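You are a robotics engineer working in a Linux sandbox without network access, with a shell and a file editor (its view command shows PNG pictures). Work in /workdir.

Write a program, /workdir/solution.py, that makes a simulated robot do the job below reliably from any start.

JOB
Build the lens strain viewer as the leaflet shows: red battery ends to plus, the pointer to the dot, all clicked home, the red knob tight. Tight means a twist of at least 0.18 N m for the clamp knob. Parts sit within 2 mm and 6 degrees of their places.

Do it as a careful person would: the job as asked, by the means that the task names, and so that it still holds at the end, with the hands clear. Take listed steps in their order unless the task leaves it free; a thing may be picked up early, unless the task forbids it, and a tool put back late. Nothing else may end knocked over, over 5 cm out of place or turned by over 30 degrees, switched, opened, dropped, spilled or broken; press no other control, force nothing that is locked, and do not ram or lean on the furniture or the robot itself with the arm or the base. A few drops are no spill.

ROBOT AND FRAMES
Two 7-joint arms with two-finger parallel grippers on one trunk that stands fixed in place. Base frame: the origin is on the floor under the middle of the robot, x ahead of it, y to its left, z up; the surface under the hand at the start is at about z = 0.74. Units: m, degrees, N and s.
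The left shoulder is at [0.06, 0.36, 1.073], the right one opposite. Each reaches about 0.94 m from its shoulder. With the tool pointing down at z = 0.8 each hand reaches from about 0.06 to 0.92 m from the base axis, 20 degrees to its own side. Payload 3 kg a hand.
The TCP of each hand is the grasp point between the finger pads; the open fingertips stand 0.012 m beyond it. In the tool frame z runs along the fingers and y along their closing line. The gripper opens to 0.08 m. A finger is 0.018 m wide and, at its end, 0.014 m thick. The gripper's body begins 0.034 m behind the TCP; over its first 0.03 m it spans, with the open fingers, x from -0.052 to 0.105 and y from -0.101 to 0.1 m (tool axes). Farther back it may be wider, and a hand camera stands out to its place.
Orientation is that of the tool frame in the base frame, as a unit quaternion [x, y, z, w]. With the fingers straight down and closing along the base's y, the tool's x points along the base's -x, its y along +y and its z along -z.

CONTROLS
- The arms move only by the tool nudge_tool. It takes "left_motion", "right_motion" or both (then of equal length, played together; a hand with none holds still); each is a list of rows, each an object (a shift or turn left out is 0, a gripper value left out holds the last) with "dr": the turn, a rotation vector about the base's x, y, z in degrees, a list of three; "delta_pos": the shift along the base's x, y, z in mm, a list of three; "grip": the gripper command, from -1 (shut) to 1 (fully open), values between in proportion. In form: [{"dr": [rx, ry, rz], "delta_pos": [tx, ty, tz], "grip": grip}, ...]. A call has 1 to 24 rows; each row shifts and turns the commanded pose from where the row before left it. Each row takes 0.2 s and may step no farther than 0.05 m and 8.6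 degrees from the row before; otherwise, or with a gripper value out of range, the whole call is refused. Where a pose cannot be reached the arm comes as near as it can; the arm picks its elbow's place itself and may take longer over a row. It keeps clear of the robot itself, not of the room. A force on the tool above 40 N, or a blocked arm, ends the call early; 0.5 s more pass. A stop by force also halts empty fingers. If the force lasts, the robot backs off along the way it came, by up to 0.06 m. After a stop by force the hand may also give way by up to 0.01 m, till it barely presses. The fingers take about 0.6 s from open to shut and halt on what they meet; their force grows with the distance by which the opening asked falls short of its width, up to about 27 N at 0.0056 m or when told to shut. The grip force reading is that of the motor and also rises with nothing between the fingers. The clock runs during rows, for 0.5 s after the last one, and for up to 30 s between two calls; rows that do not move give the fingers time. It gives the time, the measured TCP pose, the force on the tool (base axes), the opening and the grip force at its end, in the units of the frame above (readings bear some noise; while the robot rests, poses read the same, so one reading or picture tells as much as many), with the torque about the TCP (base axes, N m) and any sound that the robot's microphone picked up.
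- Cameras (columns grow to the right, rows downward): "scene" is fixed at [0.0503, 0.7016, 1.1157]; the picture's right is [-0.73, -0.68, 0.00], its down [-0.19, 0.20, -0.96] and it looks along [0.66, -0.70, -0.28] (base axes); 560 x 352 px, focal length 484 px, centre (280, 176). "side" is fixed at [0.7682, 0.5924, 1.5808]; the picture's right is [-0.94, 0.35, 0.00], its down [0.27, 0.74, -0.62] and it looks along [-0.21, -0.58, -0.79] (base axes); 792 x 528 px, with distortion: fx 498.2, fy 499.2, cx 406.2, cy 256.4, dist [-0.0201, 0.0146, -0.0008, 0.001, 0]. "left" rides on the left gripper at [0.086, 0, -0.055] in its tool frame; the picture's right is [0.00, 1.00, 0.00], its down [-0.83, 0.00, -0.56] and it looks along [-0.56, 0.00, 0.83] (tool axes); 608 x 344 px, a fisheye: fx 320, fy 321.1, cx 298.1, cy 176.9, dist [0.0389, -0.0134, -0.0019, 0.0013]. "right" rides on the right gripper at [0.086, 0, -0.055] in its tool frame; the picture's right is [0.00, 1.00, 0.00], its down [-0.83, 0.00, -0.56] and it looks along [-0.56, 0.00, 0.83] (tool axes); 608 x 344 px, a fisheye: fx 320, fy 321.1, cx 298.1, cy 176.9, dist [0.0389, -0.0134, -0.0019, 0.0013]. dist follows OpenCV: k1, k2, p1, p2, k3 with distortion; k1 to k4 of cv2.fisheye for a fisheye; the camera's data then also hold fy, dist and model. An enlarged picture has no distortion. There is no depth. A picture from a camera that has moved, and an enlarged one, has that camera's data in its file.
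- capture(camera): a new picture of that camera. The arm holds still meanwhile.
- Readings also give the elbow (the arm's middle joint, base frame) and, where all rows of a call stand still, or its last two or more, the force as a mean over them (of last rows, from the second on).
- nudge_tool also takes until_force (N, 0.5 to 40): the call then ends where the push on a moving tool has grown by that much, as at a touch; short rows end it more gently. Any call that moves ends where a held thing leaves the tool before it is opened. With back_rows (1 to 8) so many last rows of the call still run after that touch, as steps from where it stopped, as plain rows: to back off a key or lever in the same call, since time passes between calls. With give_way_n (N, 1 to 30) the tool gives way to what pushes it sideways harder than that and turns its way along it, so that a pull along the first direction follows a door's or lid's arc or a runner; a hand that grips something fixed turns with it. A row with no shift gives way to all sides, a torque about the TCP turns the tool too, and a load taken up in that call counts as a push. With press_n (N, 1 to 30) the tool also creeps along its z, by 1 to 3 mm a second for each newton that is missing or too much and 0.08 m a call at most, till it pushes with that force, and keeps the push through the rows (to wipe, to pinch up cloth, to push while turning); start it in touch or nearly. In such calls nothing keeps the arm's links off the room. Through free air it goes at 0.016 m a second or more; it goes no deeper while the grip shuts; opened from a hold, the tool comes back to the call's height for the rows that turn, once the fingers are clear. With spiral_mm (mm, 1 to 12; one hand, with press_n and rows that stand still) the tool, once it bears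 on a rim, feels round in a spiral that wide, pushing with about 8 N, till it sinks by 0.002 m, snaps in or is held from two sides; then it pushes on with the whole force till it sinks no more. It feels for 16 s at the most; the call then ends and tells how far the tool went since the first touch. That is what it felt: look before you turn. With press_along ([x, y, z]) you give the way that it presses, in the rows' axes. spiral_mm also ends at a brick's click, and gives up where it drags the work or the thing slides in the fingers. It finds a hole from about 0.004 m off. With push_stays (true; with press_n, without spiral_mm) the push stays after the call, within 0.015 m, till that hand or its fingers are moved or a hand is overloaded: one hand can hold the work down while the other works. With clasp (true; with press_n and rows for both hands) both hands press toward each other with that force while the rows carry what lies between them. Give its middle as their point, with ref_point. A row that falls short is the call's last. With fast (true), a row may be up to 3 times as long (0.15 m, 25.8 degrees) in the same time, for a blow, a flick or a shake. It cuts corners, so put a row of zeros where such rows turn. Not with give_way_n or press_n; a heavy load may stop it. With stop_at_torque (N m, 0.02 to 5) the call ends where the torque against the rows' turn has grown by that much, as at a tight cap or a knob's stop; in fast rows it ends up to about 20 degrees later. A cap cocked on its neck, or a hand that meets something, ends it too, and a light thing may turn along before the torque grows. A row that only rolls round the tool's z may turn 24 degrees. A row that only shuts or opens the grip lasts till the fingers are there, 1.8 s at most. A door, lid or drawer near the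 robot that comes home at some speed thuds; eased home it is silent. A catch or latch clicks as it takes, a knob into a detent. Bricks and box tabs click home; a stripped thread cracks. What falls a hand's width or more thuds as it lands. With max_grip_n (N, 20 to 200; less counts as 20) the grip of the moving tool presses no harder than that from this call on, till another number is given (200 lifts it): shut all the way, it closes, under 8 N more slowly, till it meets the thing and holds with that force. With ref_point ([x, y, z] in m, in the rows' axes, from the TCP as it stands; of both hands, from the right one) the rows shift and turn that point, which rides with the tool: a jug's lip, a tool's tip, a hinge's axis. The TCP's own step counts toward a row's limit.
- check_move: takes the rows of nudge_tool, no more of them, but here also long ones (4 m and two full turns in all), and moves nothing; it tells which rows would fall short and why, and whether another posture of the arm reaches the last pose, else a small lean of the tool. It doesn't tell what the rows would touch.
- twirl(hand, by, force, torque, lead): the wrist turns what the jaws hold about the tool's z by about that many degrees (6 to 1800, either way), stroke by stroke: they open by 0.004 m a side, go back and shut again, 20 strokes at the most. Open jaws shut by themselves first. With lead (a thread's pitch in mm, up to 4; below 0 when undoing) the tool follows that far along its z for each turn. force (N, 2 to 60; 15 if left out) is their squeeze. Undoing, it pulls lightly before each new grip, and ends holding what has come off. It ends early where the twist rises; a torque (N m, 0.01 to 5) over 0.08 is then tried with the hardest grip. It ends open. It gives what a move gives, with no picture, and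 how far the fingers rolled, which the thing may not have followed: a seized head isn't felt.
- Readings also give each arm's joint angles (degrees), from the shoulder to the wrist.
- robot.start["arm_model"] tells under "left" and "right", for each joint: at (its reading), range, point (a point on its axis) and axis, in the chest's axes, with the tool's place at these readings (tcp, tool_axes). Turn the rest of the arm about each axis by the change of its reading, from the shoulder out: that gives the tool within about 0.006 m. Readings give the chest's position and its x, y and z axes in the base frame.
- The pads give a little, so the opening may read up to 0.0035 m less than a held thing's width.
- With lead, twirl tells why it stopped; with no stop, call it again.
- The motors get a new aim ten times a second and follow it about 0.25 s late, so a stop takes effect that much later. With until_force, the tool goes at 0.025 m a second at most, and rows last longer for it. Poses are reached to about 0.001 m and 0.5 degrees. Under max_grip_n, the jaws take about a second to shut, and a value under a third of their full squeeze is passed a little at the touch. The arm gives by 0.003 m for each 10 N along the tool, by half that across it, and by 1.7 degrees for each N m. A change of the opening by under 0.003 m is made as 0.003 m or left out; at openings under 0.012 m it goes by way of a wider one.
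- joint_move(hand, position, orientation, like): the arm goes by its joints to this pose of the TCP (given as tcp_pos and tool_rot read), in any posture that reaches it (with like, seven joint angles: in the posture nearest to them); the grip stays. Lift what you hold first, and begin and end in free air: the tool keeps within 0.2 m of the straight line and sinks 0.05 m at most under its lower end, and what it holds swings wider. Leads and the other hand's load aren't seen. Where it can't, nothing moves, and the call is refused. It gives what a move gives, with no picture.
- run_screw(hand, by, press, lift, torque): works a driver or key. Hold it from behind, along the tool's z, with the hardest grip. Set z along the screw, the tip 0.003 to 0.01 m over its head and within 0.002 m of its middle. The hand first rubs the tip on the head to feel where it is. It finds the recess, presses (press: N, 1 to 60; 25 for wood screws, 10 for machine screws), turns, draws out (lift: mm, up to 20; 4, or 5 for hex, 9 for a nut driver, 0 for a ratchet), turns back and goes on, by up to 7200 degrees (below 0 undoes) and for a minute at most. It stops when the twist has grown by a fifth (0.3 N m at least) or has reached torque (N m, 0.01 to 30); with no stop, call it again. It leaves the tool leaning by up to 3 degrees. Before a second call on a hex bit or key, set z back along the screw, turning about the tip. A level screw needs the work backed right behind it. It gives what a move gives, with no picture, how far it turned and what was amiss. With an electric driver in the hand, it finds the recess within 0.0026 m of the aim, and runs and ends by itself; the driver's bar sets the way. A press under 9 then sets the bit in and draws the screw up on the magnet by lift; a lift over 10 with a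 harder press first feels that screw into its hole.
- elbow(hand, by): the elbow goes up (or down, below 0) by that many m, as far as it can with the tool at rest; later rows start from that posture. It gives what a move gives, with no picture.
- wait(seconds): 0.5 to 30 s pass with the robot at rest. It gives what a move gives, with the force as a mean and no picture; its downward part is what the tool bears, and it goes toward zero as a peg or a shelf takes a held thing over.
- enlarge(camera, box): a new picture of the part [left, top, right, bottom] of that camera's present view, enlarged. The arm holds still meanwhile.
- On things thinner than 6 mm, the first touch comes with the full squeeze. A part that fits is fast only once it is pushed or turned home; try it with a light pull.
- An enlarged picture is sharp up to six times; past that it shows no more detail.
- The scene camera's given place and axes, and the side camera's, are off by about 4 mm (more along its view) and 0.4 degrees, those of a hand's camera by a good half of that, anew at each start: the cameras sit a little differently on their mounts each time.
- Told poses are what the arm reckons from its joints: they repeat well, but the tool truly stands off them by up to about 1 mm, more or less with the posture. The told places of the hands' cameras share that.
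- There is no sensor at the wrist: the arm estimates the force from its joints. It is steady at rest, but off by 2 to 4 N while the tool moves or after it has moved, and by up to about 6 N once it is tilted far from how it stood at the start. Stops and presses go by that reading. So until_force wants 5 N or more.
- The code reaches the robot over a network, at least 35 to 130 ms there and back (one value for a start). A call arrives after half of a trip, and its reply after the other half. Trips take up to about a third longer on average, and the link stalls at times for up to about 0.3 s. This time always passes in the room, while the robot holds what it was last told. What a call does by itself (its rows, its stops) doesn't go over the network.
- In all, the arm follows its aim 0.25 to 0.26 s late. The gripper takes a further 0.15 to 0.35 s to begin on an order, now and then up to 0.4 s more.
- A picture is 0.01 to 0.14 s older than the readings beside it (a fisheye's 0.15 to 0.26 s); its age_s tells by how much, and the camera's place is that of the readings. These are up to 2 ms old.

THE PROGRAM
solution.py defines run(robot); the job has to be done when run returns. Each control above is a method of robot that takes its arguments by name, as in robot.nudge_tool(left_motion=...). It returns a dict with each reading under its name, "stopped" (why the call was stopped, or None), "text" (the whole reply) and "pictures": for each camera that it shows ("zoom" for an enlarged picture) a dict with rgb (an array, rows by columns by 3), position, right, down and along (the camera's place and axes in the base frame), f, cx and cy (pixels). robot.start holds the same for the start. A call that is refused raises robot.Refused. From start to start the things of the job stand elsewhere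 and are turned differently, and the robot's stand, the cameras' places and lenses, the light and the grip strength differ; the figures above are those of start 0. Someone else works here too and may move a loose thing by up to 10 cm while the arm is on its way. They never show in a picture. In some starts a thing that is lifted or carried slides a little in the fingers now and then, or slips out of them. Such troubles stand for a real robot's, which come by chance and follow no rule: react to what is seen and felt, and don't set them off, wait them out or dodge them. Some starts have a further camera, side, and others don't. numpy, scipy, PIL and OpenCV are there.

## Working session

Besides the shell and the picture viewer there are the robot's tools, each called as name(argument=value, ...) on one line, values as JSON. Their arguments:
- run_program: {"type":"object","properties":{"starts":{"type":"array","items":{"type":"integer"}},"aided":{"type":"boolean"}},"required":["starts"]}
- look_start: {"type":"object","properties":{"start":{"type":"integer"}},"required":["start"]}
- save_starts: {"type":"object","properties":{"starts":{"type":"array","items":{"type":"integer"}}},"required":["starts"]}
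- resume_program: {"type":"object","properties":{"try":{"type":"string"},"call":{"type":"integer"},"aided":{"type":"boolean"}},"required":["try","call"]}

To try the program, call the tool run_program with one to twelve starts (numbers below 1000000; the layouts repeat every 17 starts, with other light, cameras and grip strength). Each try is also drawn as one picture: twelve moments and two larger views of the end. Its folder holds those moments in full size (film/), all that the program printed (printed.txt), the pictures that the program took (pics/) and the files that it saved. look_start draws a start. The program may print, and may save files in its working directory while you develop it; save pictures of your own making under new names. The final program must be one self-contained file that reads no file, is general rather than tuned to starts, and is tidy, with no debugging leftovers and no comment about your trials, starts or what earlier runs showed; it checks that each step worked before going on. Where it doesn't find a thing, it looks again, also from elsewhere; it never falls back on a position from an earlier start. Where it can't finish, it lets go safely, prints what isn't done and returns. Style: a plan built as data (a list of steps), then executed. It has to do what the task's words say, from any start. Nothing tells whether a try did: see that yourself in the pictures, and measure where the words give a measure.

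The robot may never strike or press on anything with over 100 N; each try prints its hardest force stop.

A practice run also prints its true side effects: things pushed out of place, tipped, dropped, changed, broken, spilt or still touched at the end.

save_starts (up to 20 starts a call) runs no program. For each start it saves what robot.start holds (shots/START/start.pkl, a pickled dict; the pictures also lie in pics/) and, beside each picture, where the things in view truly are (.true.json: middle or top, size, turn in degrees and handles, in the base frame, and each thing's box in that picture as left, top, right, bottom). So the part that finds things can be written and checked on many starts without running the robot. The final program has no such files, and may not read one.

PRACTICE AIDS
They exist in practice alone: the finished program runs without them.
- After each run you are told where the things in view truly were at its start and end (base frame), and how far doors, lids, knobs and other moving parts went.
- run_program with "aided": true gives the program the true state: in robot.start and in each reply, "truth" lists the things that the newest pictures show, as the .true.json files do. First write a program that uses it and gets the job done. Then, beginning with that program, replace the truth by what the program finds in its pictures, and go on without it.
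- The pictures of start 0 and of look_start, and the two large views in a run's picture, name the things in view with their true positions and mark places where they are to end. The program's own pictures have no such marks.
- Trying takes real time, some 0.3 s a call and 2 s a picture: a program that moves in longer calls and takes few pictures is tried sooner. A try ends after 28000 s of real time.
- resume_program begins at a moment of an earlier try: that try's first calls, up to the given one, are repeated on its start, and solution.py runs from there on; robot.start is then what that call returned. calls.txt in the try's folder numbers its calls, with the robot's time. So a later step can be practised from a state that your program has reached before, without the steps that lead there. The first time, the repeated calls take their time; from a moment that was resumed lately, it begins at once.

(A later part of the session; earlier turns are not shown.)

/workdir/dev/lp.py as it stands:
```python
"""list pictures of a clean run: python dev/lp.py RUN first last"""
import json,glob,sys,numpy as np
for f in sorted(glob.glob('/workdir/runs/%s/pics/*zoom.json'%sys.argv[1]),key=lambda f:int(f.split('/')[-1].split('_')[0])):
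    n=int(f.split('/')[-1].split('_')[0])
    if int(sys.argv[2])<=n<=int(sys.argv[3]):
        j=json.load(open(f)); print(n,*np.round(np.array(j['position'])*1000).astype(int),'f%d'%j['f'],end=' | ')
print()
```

View /workdir/runs/075_start280/film.png

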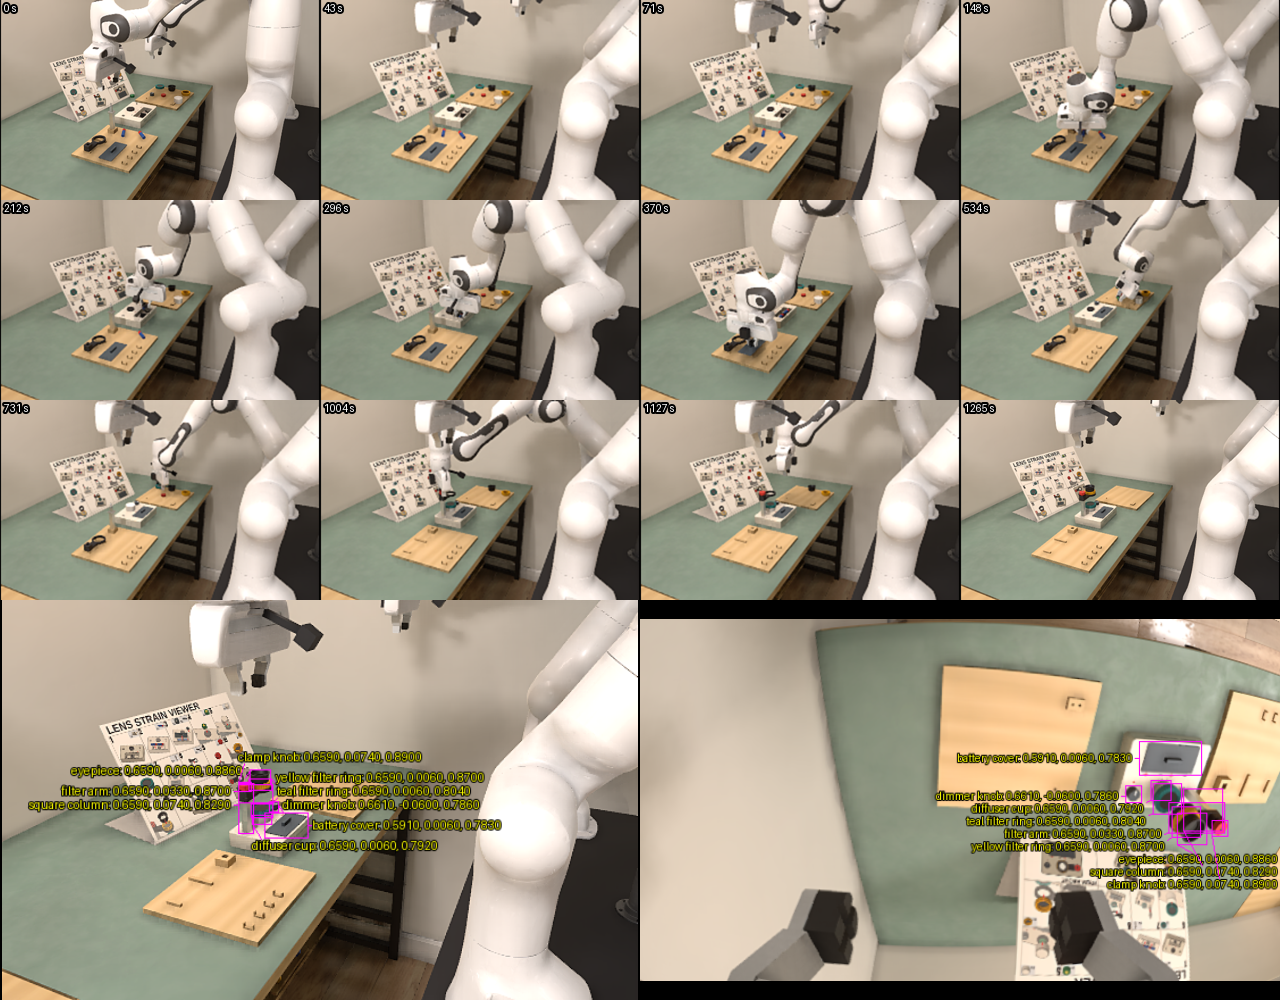

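run_program(starts=[282,283,284,285,286,287])

```text
start 282: the program ran to its end; ended at 1144 s after 642 calls; force stops 0; side effects: none; picture: runs/076_start282/film.png
truly, at the start (base frame, m): diffuser cup middle [0.358, -0.37, 0.76], turned 88.0 degrees; teal filter ring middle [0.38, -0.442, 0.758], turned 70.0 degrees; filter arm middle [0.561, 0.255, 0.771], turned -92.0 degrees; yellow filter ring middle [0.621, -0.404, 0.761], turned 4.0 degrees; eyepiece middle [0.521, -0.413, 0.766], turned -16.0 degrees; battery middle [0.378, 0.18, 0.759], turned 43.0 degrees; battery middle [0.461, 0.093, 0.759], turned 147.0 degrees; battery cover middle [0.472, 0.266, 0.761], turned -92.0 degrees; lamp module middle [0.487, -0.199, 0.753], turned 31.0 degrees; square column middle [0.553, 0.134, 0.821], turned -92.0 degrees; clamp knob middle [0.405, -0.242, 0.75], turned 4.0 degrees; dimmer knob middle [0.485, -0.504, 0.76], turned 60.0 degrees; right strain viewer parts board middle [0.503, -0.381, 0.75], turned -91.0 degrees; left strain viewer parts board middle [0.485, 0.216, 0.755], turned -92.0 degrees; strain viewer leaflet middle [0.813, -0.085, 0.873], turned -75.0 degrees; viewer housing middle [0.529, -0.095, 0.764], turned -90.0 degrees
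truly, at the end (base frame, m): diffuser cup middle [0.559, -0.094, 0.792], turned 156.0 degrees; teal filter ring middle [0.56, -0.094, 0.804], turned 65.0 degrees; filter arm middle [0.559, -0.068, 0.87], turned -90.0 degrees; yellow filter ring middle [0.559, -0.094, 0.87], turned 3.0 degrees; eyepiece middle [0.558, -0.094, 0.886], turned -16.0 degrees; battery middle [0.491, -0.066, 0.766], turned -89.0 degrees; battery middle [0.491, -0.123, 0.766], turned -90.0 degrees; battery cover middle [0.491, -0.095, 0.783], turned -90.0 degrees; lamp module middle [0.559, -0.095, 0.79], turned -90.0 degrees; square column middle [0.559, -0.027, 0.829], turned -90.0 degrees; clamp knob middle [0.559, -0.027, 0.89], turned -35.0 degrees; dimmer knob middle [0.561, -0.161, 0.786], turned -90.0 degrees
battery 1: built in
battery 2: built in
cover: built in
dimmer knob: built in
lamp: built in
diffuser cup: built in
teal ring: built in
column: built in
filter arm: built in
clamp knob: built in
yellow ring: built in
eyepiece: built in

start 283: the program ran to its end; ended at 1342 s after 563 calls; force stops 0; side effects: none; picture: runs/076_start283/film.png
truly, at the start (base frame, m): diffuser cup middle [0.637, -0.206, 0.766], turned -147.0 degrees; teal filter ring middle [0.541, -0.228, 0.758], turned 174.0 degrees; filter arm middle [0.64, 0.332, 0.771], turned -84.0 degrees; yellow filter ring middle [0.683, -0.327, 0.761], turned -122.0 degrees; eyepiece middle [0.534, -0.379, 0.766], turned -163.0 degrees; battery middle [0.541, 0.386, 0.759], turned 9.0 degrees; battery middle [0.703, 0.159, 0.755], turned -95.0 degrees; battery cover middle [0.48, 0.171, 0.761], turned 173.0 degrees; lamp module middle [0.572, -0.161, 0.763], turned -162.0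 degrees; square column middle [0.647, 0.21, 0.821], turned -84.0 degrees; clamp knob middle [0.721, -0.206, 0.759], turned -175.0 degrees; dimmer knob middle [0.647, -0.407, 0.752], turned 178.0 degrees; right strain viewer parts board middle [0.611, -0.269, 0.75], turned -92.0 degrees; left strain viewer parts board middle [0.57, 0.283, 0.755], turned -84.0 degrees; viewer housing middle [0.629, 0.005, 0.764], turned -90.0 degrees
truly, at the end (base frame, m): diffuser cup middle [0.637, -0.206, 0.766], turned -147.0 degrees; teal filter ring middle [0.541, -0.228, 0.758], turned 174.0 degrees; filter arm middle [0.762, 0.322, 0.771], turned -68.0 degrees; yellow filter ring middle [0.683, -0.327, 0.761], turned -122.0 degrees; eyepiece middle [0.534, -0.379, 0.766], turned -163.0 degrees; battery middle [0.592, -0.024, 0.766], turned -90.0 degrees; battery middle [0.816, 0.099, 0.747], turned -123.0 degrees; battery cover middle [0.648, 0.129, 0.761], turned -178.0 degrees; lamp module middle [0.572, -0.161, 0.763], turned -162.0 degrees; square column middle [0.802, 0.207, 0.821], turned -70.0 degrees; clamp knob middle [0.721, -0.206, 0.759], turned -175.0 degrees; dimmer knob middle [0.647, -0.407, 0.752], turned 178.0 degrees
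battery 1: no hand can get at it
battery 1: built in
battery 2: no hand can get at it
battery 2: no hand can get at it
battery 2: no hand can get at it
battery 2: no hand can get at it
battery 2: no hand can get at it
battery 2: no hand can get at it
battery 2: no hand can get at it
battery 2: no hand can get at it
Not done: battery 2, cover, dimmer knob, lamp, diffuser cup, teal ring, column, filter arm, clamp knob, yellow ring, eyepiece

start 284: the program ran to its end; ended at 967 s after 574 calls; force stops 0; side effects: none; picture: runs/076_start284/film.png
truly, at the start (base frame, m): diffuser cup middle [0.586, -0.086, 0.762], turned 61.0 degrees; teal filter ring middle [0.648, -0.248, 0.758], turned 133.0 degrees; filter arm middle [0.609, 0.369, 0.771], turned -102.0 degrees; yellow filter ring middle [0.546, -0.18, 0.761], turned -90.0 degrees; eyepiece middle [0.409, -0.268, 0.76], turned -22.0 degrees; battery middle [0.442, 0.435, 0.759], turned 14.0 degrees; battery middle [0.456, 0.237, 0.759], turned -52.0 degrees; battery cover middle [0.522, 0.395, 0.761], turned -102.0 degrees; lamp module middle [0.478, -0.249, 0.763], turned -116.0 degrees; square column middle [0.579, 0.25, 0.821], turned -102.0 degrees; clamp knob middle [0.685, -0.156, 0.75], turned 39.0 degrees; dimmer knob middle [0.432, -0.183, 0.76], turned -72.0 degrees; left strain viewer parts board middle [0.527, 0.343, 0.755], turned -102.0 degrees; right strain viewer parts board middle [0.549, -0.225, 0.75], turned -90.0 degrees; viewer housing middle [0.579, 0.055, 0.764], turned -90.0 degrees; strain viewer leaflet middle [0.897, 0.053, 0.873], turned -74.0 degrees
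truly, at the end (base frame, m): diffuser cup middle [0.608, 0.057, 0.792], turned 3.0 degrees; teal filter ring middle [0.608, 0.057, 0.804], turned 104.0 degrees; filter arm middle [0.608, 0.084, 0.87], turned -90.0 degrees; yellow filter ring middle [0.609, 0.057, 0.87], turned -94.0 degrees; eyepiece middle [0.609, 0.056, 0.886], turned 40.0 degrees; battery middle [0.54, 0.085, 0.767], turned -90.0 degrees; battery middle [0.54, 0.027, 0.767], turned -91.0 degrees; battery cover middle [0.54, 0.056, 0.783], turned -90.0 degrees; lamp module middle [0.608, 0.056, 0.79], turned -90.0 degrees; square column middle [0.608, 0.124, 0.829], turned -90.0 degrees; clamp knob middle [0.608, 0.124, 0.89], turned 71.0 degrees; dimmer knob middle [0.611, -0.01, 0.786], turned -90.0 degrees
battery 1: built in
battery 2: built in
cover: built in
dimmer knob: built in
lamp: built in
diffuser cup: built in
teal ring: built in
column: built in
filter arm: built in
clamp knob: built in
yellow ring: built in
eyepiece: built in

start 285: the program ran to its end; ended at 1113 s after 647 calls; force stops 0; side effects: none; picture: runs/076_start285/film.png
truly, at the start (base frame, m): diffuser cup middle [0.409, -0.288, 0.766], turned -69.0 degrees; teal filter ring middle [0.519, -0.318, 0.758], turned 79.0 degrees; filter arm middle [0.513, 0.372, 0.771], turned -96.0 degrees; yellow filter ring middle [0.451, -0.194, 0.761], turned 26.0 degrees; eyepiece middle [0.571, -0.149, 0.76], turned -90.0 degrees; battery middle [0.557, 0.23, 0.747], turned 86.0 degrees; battery middle [0.443, 0.247, 0.759], turned 34.0 degrees; battery cover middle [0.317, 0.282, 0.761], turned -28.0 degrees; lamp module middle [0.345, -0.16, 0.764], turned -80.0 degrees; square column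 middle [0.494, 0.252, 0.821], turned -96.0 degrees; clamp knob middle [0.432, -0.107, 0.759], turned 40.0 degrees; dimmer knob middle [0.404, -0.35, 0.76], turned 177.0 degrees; left strain viewer parts board middle [0.434, 0.339, 0.755], turned -96.0 degrees; viewer housing middle [0.479, 0.055, 0.764], turned -90.0 degrees; right strain viewer parts board middle [0.444, -0.229, 0.75], turned -80.0 degrees; strain viewer leaflet middle [0.719, -0.006, 0.873], turned -94.0 degrees
truly, at the end (base frame, m): diffuser cup middle [0.509, 0.055, 0.792], turned -70.0 degrees; teal filter ring middle [0.509, 0.055, 0.804], turned 79.0 degrees; filter arm middle [0.509, 0.082, 0.87], turned -90.0 degrees; yellow filter ring middle [0.509, 0.055, 0.87], turned 26.0 degrees; eyepiece middle [0.509, 0.056, 0.886], turned -58.0 degrees; battery middle [0.441, 0.084, 0.766], turned -90.0 degrees; battery middle [0.441, 0.026, 0.767], turned -90.0 degrees; battery cover middle [0.441, 0.055, 0.783], turned -90.0 degrees; lamp module middle [0.509, 0.055, 0.791], turned -90.0 degrees; square column middle [0.509, 0.123, 0.829], turned -90.0 degrees; clamp knob middle [0.509, 0.123, 0.89], turned 36.0 degrees; dimmer knob middle [0.511, -0.011, 0.786], turned -90.0 degrees
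battery 1: built in
battery 2: built in
cover: built in
dimmer knob: built in
lamp: built in
diffuser cup: built in
teal ring: built in
column: built in
filter arm: built in
clamp knob: built in
yellow ring: built in
eyepiece: the right arm was stopped: stopped (right hand): the held thing left the tool; the commanded pose is now the measured one
eyepiece: built in

start 286: the program ran to its end; ended at 1333 s after 791 calls; force stops 0; side effects: none; picture: runs/076_start286/film.png
truly, at the start (base frame, m): diffuser cup middle [0.561, -0.241, 0.766], turned -11.0 degrees; teal filter ring middle [0.476, -0.447, 0.758], turned 124.0 degrees; filter arm middle [0.604, 0.316, 0.771], turned -84.0 degrees; yellow filter ring middle [0.549, -0.327, 0.761], turned -50.0 degrees; eyepiece middle [0.561, -0.465, 0.76], turned 66.0 degrees; battery middle [0.469, 0.17, 0.759], turned 161.0 degrees; battery middle [0.654, 0.156, 0.759], turned -174.0 degrees; battery cover middle [0.493, 0.313, 0.761], turned -49.0 degrees; lamp module middle [0.427, -0.221, 0.763], turned 146.0 degrees; square column middle [0.612, 0.194, 0.821], turned -84.0 degrees; clamp knob middle [0.676, -0.198, 0.754], turned -86.0 degrees; dimmer knob middle [0.683, -0.278, 0.752], turned -84.0 degrees; right strain viewer parts board middle [0.547, -0.327, 0.75], turned -85.0 degrees; left strain viewer parts board middle [0.534, 0.266, 0.755], turned -84.0 degrees; viewer housing middle [0.579, -0.045, 0.764], turned -90.0 degrees; strain viewer leaflet middle [0.803, -0.011, 0.873], turned -91.0 degrees
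truly, at the end (base frame, m): diffuser cup middle [0.609, -0.044, 0.792], turned -14.0 degrees; teal filter ring middle [0.61, -0.044, 0.804], turned 122.0 degrees; filter arm middle [0.609, -0.018, 0.87], turned -90.0 degrees; yellow filter ring middle [0.609, -0.045, 0.87], turned -51.0 degrees; eyepiece middle [0.53, -0.613, 0.754], turned -37.0 degrees; battery middle [0.541, -0.073, 0.766], turned -91.0 degrees; battery middle [0.541, -0.016, 0.766], turned -90.0 degrees; battery cover middle [0.541, -0.045, 0.783], turned -90.0 degrees; lamp module middle [0.609, -0.045, 0.79], turned 90.0 degrees; square column middle [0.609, 0.023, 0.829], turned 0.0 degrees; clamp knob middle [0.609, 0.023, 0.89], turned -7.0 degrees; dimmer knob middle [0.611, -0.111, 0.786], turned -90.0 degrees
battery 1: built in
battery 2: built in
cover: built in
dimmer knob: built in
lamp: built in
diffuser cup: built in
teal ring: built in
column: built in
filter arm: built in
clamp knob: built in
yellow ring: built in
eyepiece: the right arm was stopped: stopped (right hand): the held thing left the tool; the commanded pose is now the measured one
eyepiece: the right arm was stopped: stopped (right hand): the held thing left the tool; the commanded pose is now the measured one
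eyepiece: the eyepiece is nowhere in sight
Not done: eyepiece

start 287: the program ran to its end; ended at 1068 s after 649 calls; force stops 0; side effects: none; picture: runs/076_start287/film.png
truly, at the start (base frame, m): diffuser cup middle [0.489, -0.202, 0.766], turned 102.0 degrees; teal filter ring middle [0.467, -0.317, 0.756], turned -93.0 degrees; filter arm middle [0.655, 0.381, 0.771], turned -88.0 degrees; yellow filter ring middle [0.71, -0.093, 0.757], turned -88.0 degrees; eyepiece middle [0.669, -0.274, 0.766], turned -44.0 degrees; battery middle [0.704, 0.276, 0.759], turned 171.0 degrees; battery middle [0.493, 0.228, 0.759], turned -28.0 degrees; battery cover middle [0.559, 0.413, 0.761], turned -111.0 degrees; lamp module middle [0.713, -0.196, 0.763], turned 19.0 degrees; square column middle [0.654, 0.259, 0.821], turned -88.0 degrees; clamp knob middle [0.634, -0.108, 0.759], turned -72.0 degrees; dimmer knob middle [0.735, -0.285, 0.753], turned 45.0 degrees; right strain viewer parts board middle [0.599, -0.225, 0.75], turned -90.0 degrees; left strain viewer parts board middle [0.581, 0.336, 0.755], turned -88.0 degrees; viewer housing middle [0.629, 0.055, 0.764], turned -90.0 degrees; strain viewer leaflet middle [0.929, -0.044, 0.873], turned -92.0 degrees
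truly, at the end (base frame, m): diffuser cup middle [0.659, 0.056, 0.792], turned 103.0 degrees; teal filter ring middle [0.659, 0.057, 0.804], turned -49.0 degrees; filter arm middle [0.658, 0.083, 0.87], turned -90.0 degrees; yellow filter ring middle [0.658, 0.056, 0.87], turned -123.0 degrees; eyepiece middle [0.658, 0.056, 0.886], turned 110.0 degrees; battery middle [0.591, 0.027, 0.766], turned -90.0 degrees; battery middle [0.591, 0.084, 0.766], turned -89.0 degrees; battery cover middle [0.591, 0.056, 0.783], turned -90.0 degrees; lamp module middle [0.659, 0.056, 0.79], turned 90.0 degrees; square column middle [0.658, 0.124, 0.829], turned 0.0 degrees; clamp knob middle [0.658, 0.124, 0.89], turned -77.0 degrees; dimmer knob middle [0.661, -0.01, 0.786], turned -90.0 degrees
battery 1: built in
battery 2: built in
cover: built in
dimmer knob: built in
lamp: built in
diffuser cup: built in
teal ring: built in
column: built in
filter arm: built in
clamp knob: built in
yellow ring: built in
eyepiece: the right arm was stopped: stopped (right hand): the held thing left the tool; the commanded pose is now the measured one
eyepiece: built in
```

```bash
cd /workdir; python dev/lp.py 076_start283 0 260; ls runs/076_start283/film; awk '{printf "%s:%s:%s ", $1,$2,substr($4,1,1)}' runs/076_start283/calls.txt | cut -c1-3200
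```

```text
6 502 168 1109 f411 | 9 538 80 951 f467 | 13 738 44 951 f468 | 16 655 158 918 f468 | 20 568 -98 951 f467 | 24 442 294 1118 f410 | 27 619 406 1144 f411 | 31 730 295 1143 f411 | 37 503 -170 1109 f411 | 41 542 -71 952 f469 | 45 742 -35 952 f467 | 48 659 -149 918 f468 | 52 573 106 952 f467 | 56 444 -286 1119 f412 | 59 620 -397 1145 f413 | 63 733 -286 1144 f413 | 70 607 193 903 f1050 | 74 780 223 904 f1052 | 77 806 71 874 f1049 | 81 803 121 1050 f509 | 84 616 309 1016 f510 | 88 569 47 1016 f509 | 92 714 97 893 f1050 | 98 869 117 914 f1046 | 102 502 168 1109 f411 | 105 530 88 968 f514 | 108 750 49 967 f514 | 112 442 294 1118 f411 | 115 618 406 1144 f411 | 118 731 295 1143 f411 | 124 504 -170 1110 f413 | 127 532 -79 968 f518 | 131 752 -40 968 f518 | 134 444 -286 1119 f413 | 137 621 -397 1144 f412 | 141 732 -286 1144 f412 | 148 552 342 908 f1050 | 151 705 430 907 f1047 | 156 576 307 863 f1028 | 165 592 61 909 f283 | 168 592 61 861 f819 | 169 592 61 861 f393 | 190 591 60 862 f891 | 194 738 163 894 f1052 | 199 872 98 915 f1046 | 203 502 168 1109 f411 | 206 564 116 968 f514 | 209 757 4 968 f514 | 212 442 294 1118 f411 | 215 618 406 1144 f411 | 219 730 294 1144 f411 | 224 504 -170 1110 f413 | 227 530 -80 968 f519 | 230 751 -41 969 f519 | 234 444 -286 1120 f412 | 237 620 -398 1144 f412 | 240 732 -287 1144 f413 | 248 720 133 894 f1050 | 253 868 117 915 f1043 | 257 502 168 1109 f411 | 260 529 87 967 f514 | 
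00_0s.png
01_27s.png
02_65s.png
03_126s.png
04_185s.png
05_287s.png
06_367s.png
07_553s.png
08_710s.png
09_880s.png
10_1211s.png
11_1342s.png
1:1.8:j 2:2.6:n 3:4.4:j 4:5.2:n 5:5.3:e 6:8.5:j 7:9.3:n 8:9.4:e 9:13.1:j 10:13.9:n 11:14.0:e 12:15.8:j 13:16.6:n 14:16.7:e 15:21.9:j 16:22.7:n 17:22.8:e 18:26.2:j 19:27.1:n 20:27.1:e 21:29.9:j 22:30.7:n 23:30.8:e 24:33.9:j 25:34.7:n 26:34.8:e 27:39.8:j 28:40.6:n 29:42.5:j 30:43.3:n 31:43.4:e 32:46.7:j 33:47.5:n 34:47.6:e 35:51.3:j 36:52.1:n 37:52.2:e 38:54.0:j 39:54.8:n 40:54.9:e 41:60.0:j 42:60.8:n 43:60.9:e 44:64.4:j 45:65.2:n 46:65.3:e 47:68.0:j 48:68.8:n 49:68.9:e 50:72.0:j 51:72.8:n 52:73.0:e 53:107.7:j 54:108.5:n 55:110.2:j 56:112.0:j 57:112.8:n 58:112.9:e 59:116.6:j 60:117.3:n 61:117.5:e 62:121.4:j 63:122.2:n 64:122.3:e 65:126.5:j 66:127.2:n 67:127.3:e 68:131.4:j 69:132.2:n 70:132.3:e 71:135.8:j 72:136.6:n 73:136.7:e 74:153.2:j 75:154.0:n 76:154.1:e 77:155.5:n 78:159.8:j 79:163.4:n 80:164.2:n 81:164.3:e 82:185.5:j 83:186.3:n 84:186.4:e 85:189.6:j 86:190.4:n 87:190.5:e 88:194.2:j 89:195.0:n 90:195.1:e 91:199.5:j 92:200.4:n 93:200.4:e 94:203.2:j 95:204.0:n 96:204.1:e 97:207.3:j 98:208.1:n 99:208.2:e 100:213.2:j 101:214.0:n 102:216.0:j 103:216.8:n 104:217.0:e 105:220.1:j 106:220.9:n 107:221.0:e 108:224.8:j 109:225.6:n 110:225.7:e 111:230.1:j 112:230.9:n 113:231.0:e 114:233.8:j 115:234.6:n 116:234.7:e 117:237.8:j 118:238.6:n 119:238.7:e 120:270.7:n 121:275.6:j 122:276.4:n 123:278.8:j 124:279.6:n 125:279.8:e 126:283.5:j 127:284.3:n 128:284.4:e 129:286.6:n 130:290.8:j 131:291.6:n 132:291.7:e 133:294.4:n 134:295.6:n 135:296.6:n 136:298.6:n 137:299.5:n 138:302.3:j 139:303.1:n 140:303.2:e 141:305.9:n 142:306.8:n 143:306.9:e 144:310.6:e 145:311.9:n 146:312.7:n 147:313.5:n 148:314.3:n 149:315.1:n 150:315.9:n 151:317.2:n 152:318.0:n 153:319.0:n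 154:320.9:n 155:321.9:n 156:323.3:n 157:324.7:n 158:326.1:n 159:327.5:n 160:328.4:n 161:330.1:n 162:331.4:n 163:333.4:n 164:333.5:e 165:335.8:j 166:336.6:n 167:336.7:e 168:338.0:n 169:341.9:j 170:345.5:n 171:346.3:n 172:346.4:e 173:367.0:j 174:367.8:n 175:367.9:e 176:370.9:j 177:371.7:n 178:371.8:e 179:375.5:j 180:376.3:n 181:376.4:e 182:381.2:j 183:382.0:n 184:382.1:e 185:384.9:j 186:385.7:n 187:385.8:e 188:388.9:j 189:389.7:n 190:389.9:e 191:394.9:j 192:395.7:n 193:398.3:j 194:399.8:n 195:399.9:e 196:403.9:j 197:404.7:n 198:404.8:e 199:408.5:j 200:409.3:n 201:409.4:e 202:414.6:j 203:415.4:n 204:415.5:e 205:418.2:j 206:419.0:n 207:419.1:e 208:422.3:j 209:423.1:n 210:423.2:e 211:455.2:n 212:460.1:j 213:460.9:n 214:463.2:j 215:465.3:j 216:466.1:n 217:466.2:e 218:467.5:n 219:471.3:j 220:474.9:n 221:475.7:n 222:475.8:e 223:496.3:j 224:497.9:n 225:498.0:e 226:501.2:j 227:502.0:n 228:502.1:e 229:505.8:j 230:506.6:n 231:506.7:e 232:511.1:j 233:511.9:n 234:512.0:e 235:514.8:j 236:515.5:n 237:515.6:e 238:518.8:j 239:519.6:n 240:519.7:e 241:524.7:j 242:525.5:n 243:528.0:j 244:529.6:n 245:529.7:e 246:533.5:j 247:534.3:n 248:534.4:e 249:538.3:j 250:539.1:n 251:539.2:e 252:544.4:j 253:545.2:n 254:545.3:e 255:548.0:j 256:548.8:n 257:548.9:e 258:552.0:j 259:552.8:n 260:552.9:e 261:584.9:n 262:589.8:j 263:590.6:n 264:592.8:j 265:595.0:j 266:595.8:n 267:595.9:e 268:597.2:n 269:601.1:j 270:604.6:n 271:605.5:n 272:605.6:e 273:624.0:j 274:624.9:n 275:625.0:e 276:627.8:j 277:628.6:n 278:628.7:e 279:632.4:j 280:633.2:n 281:633.
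```

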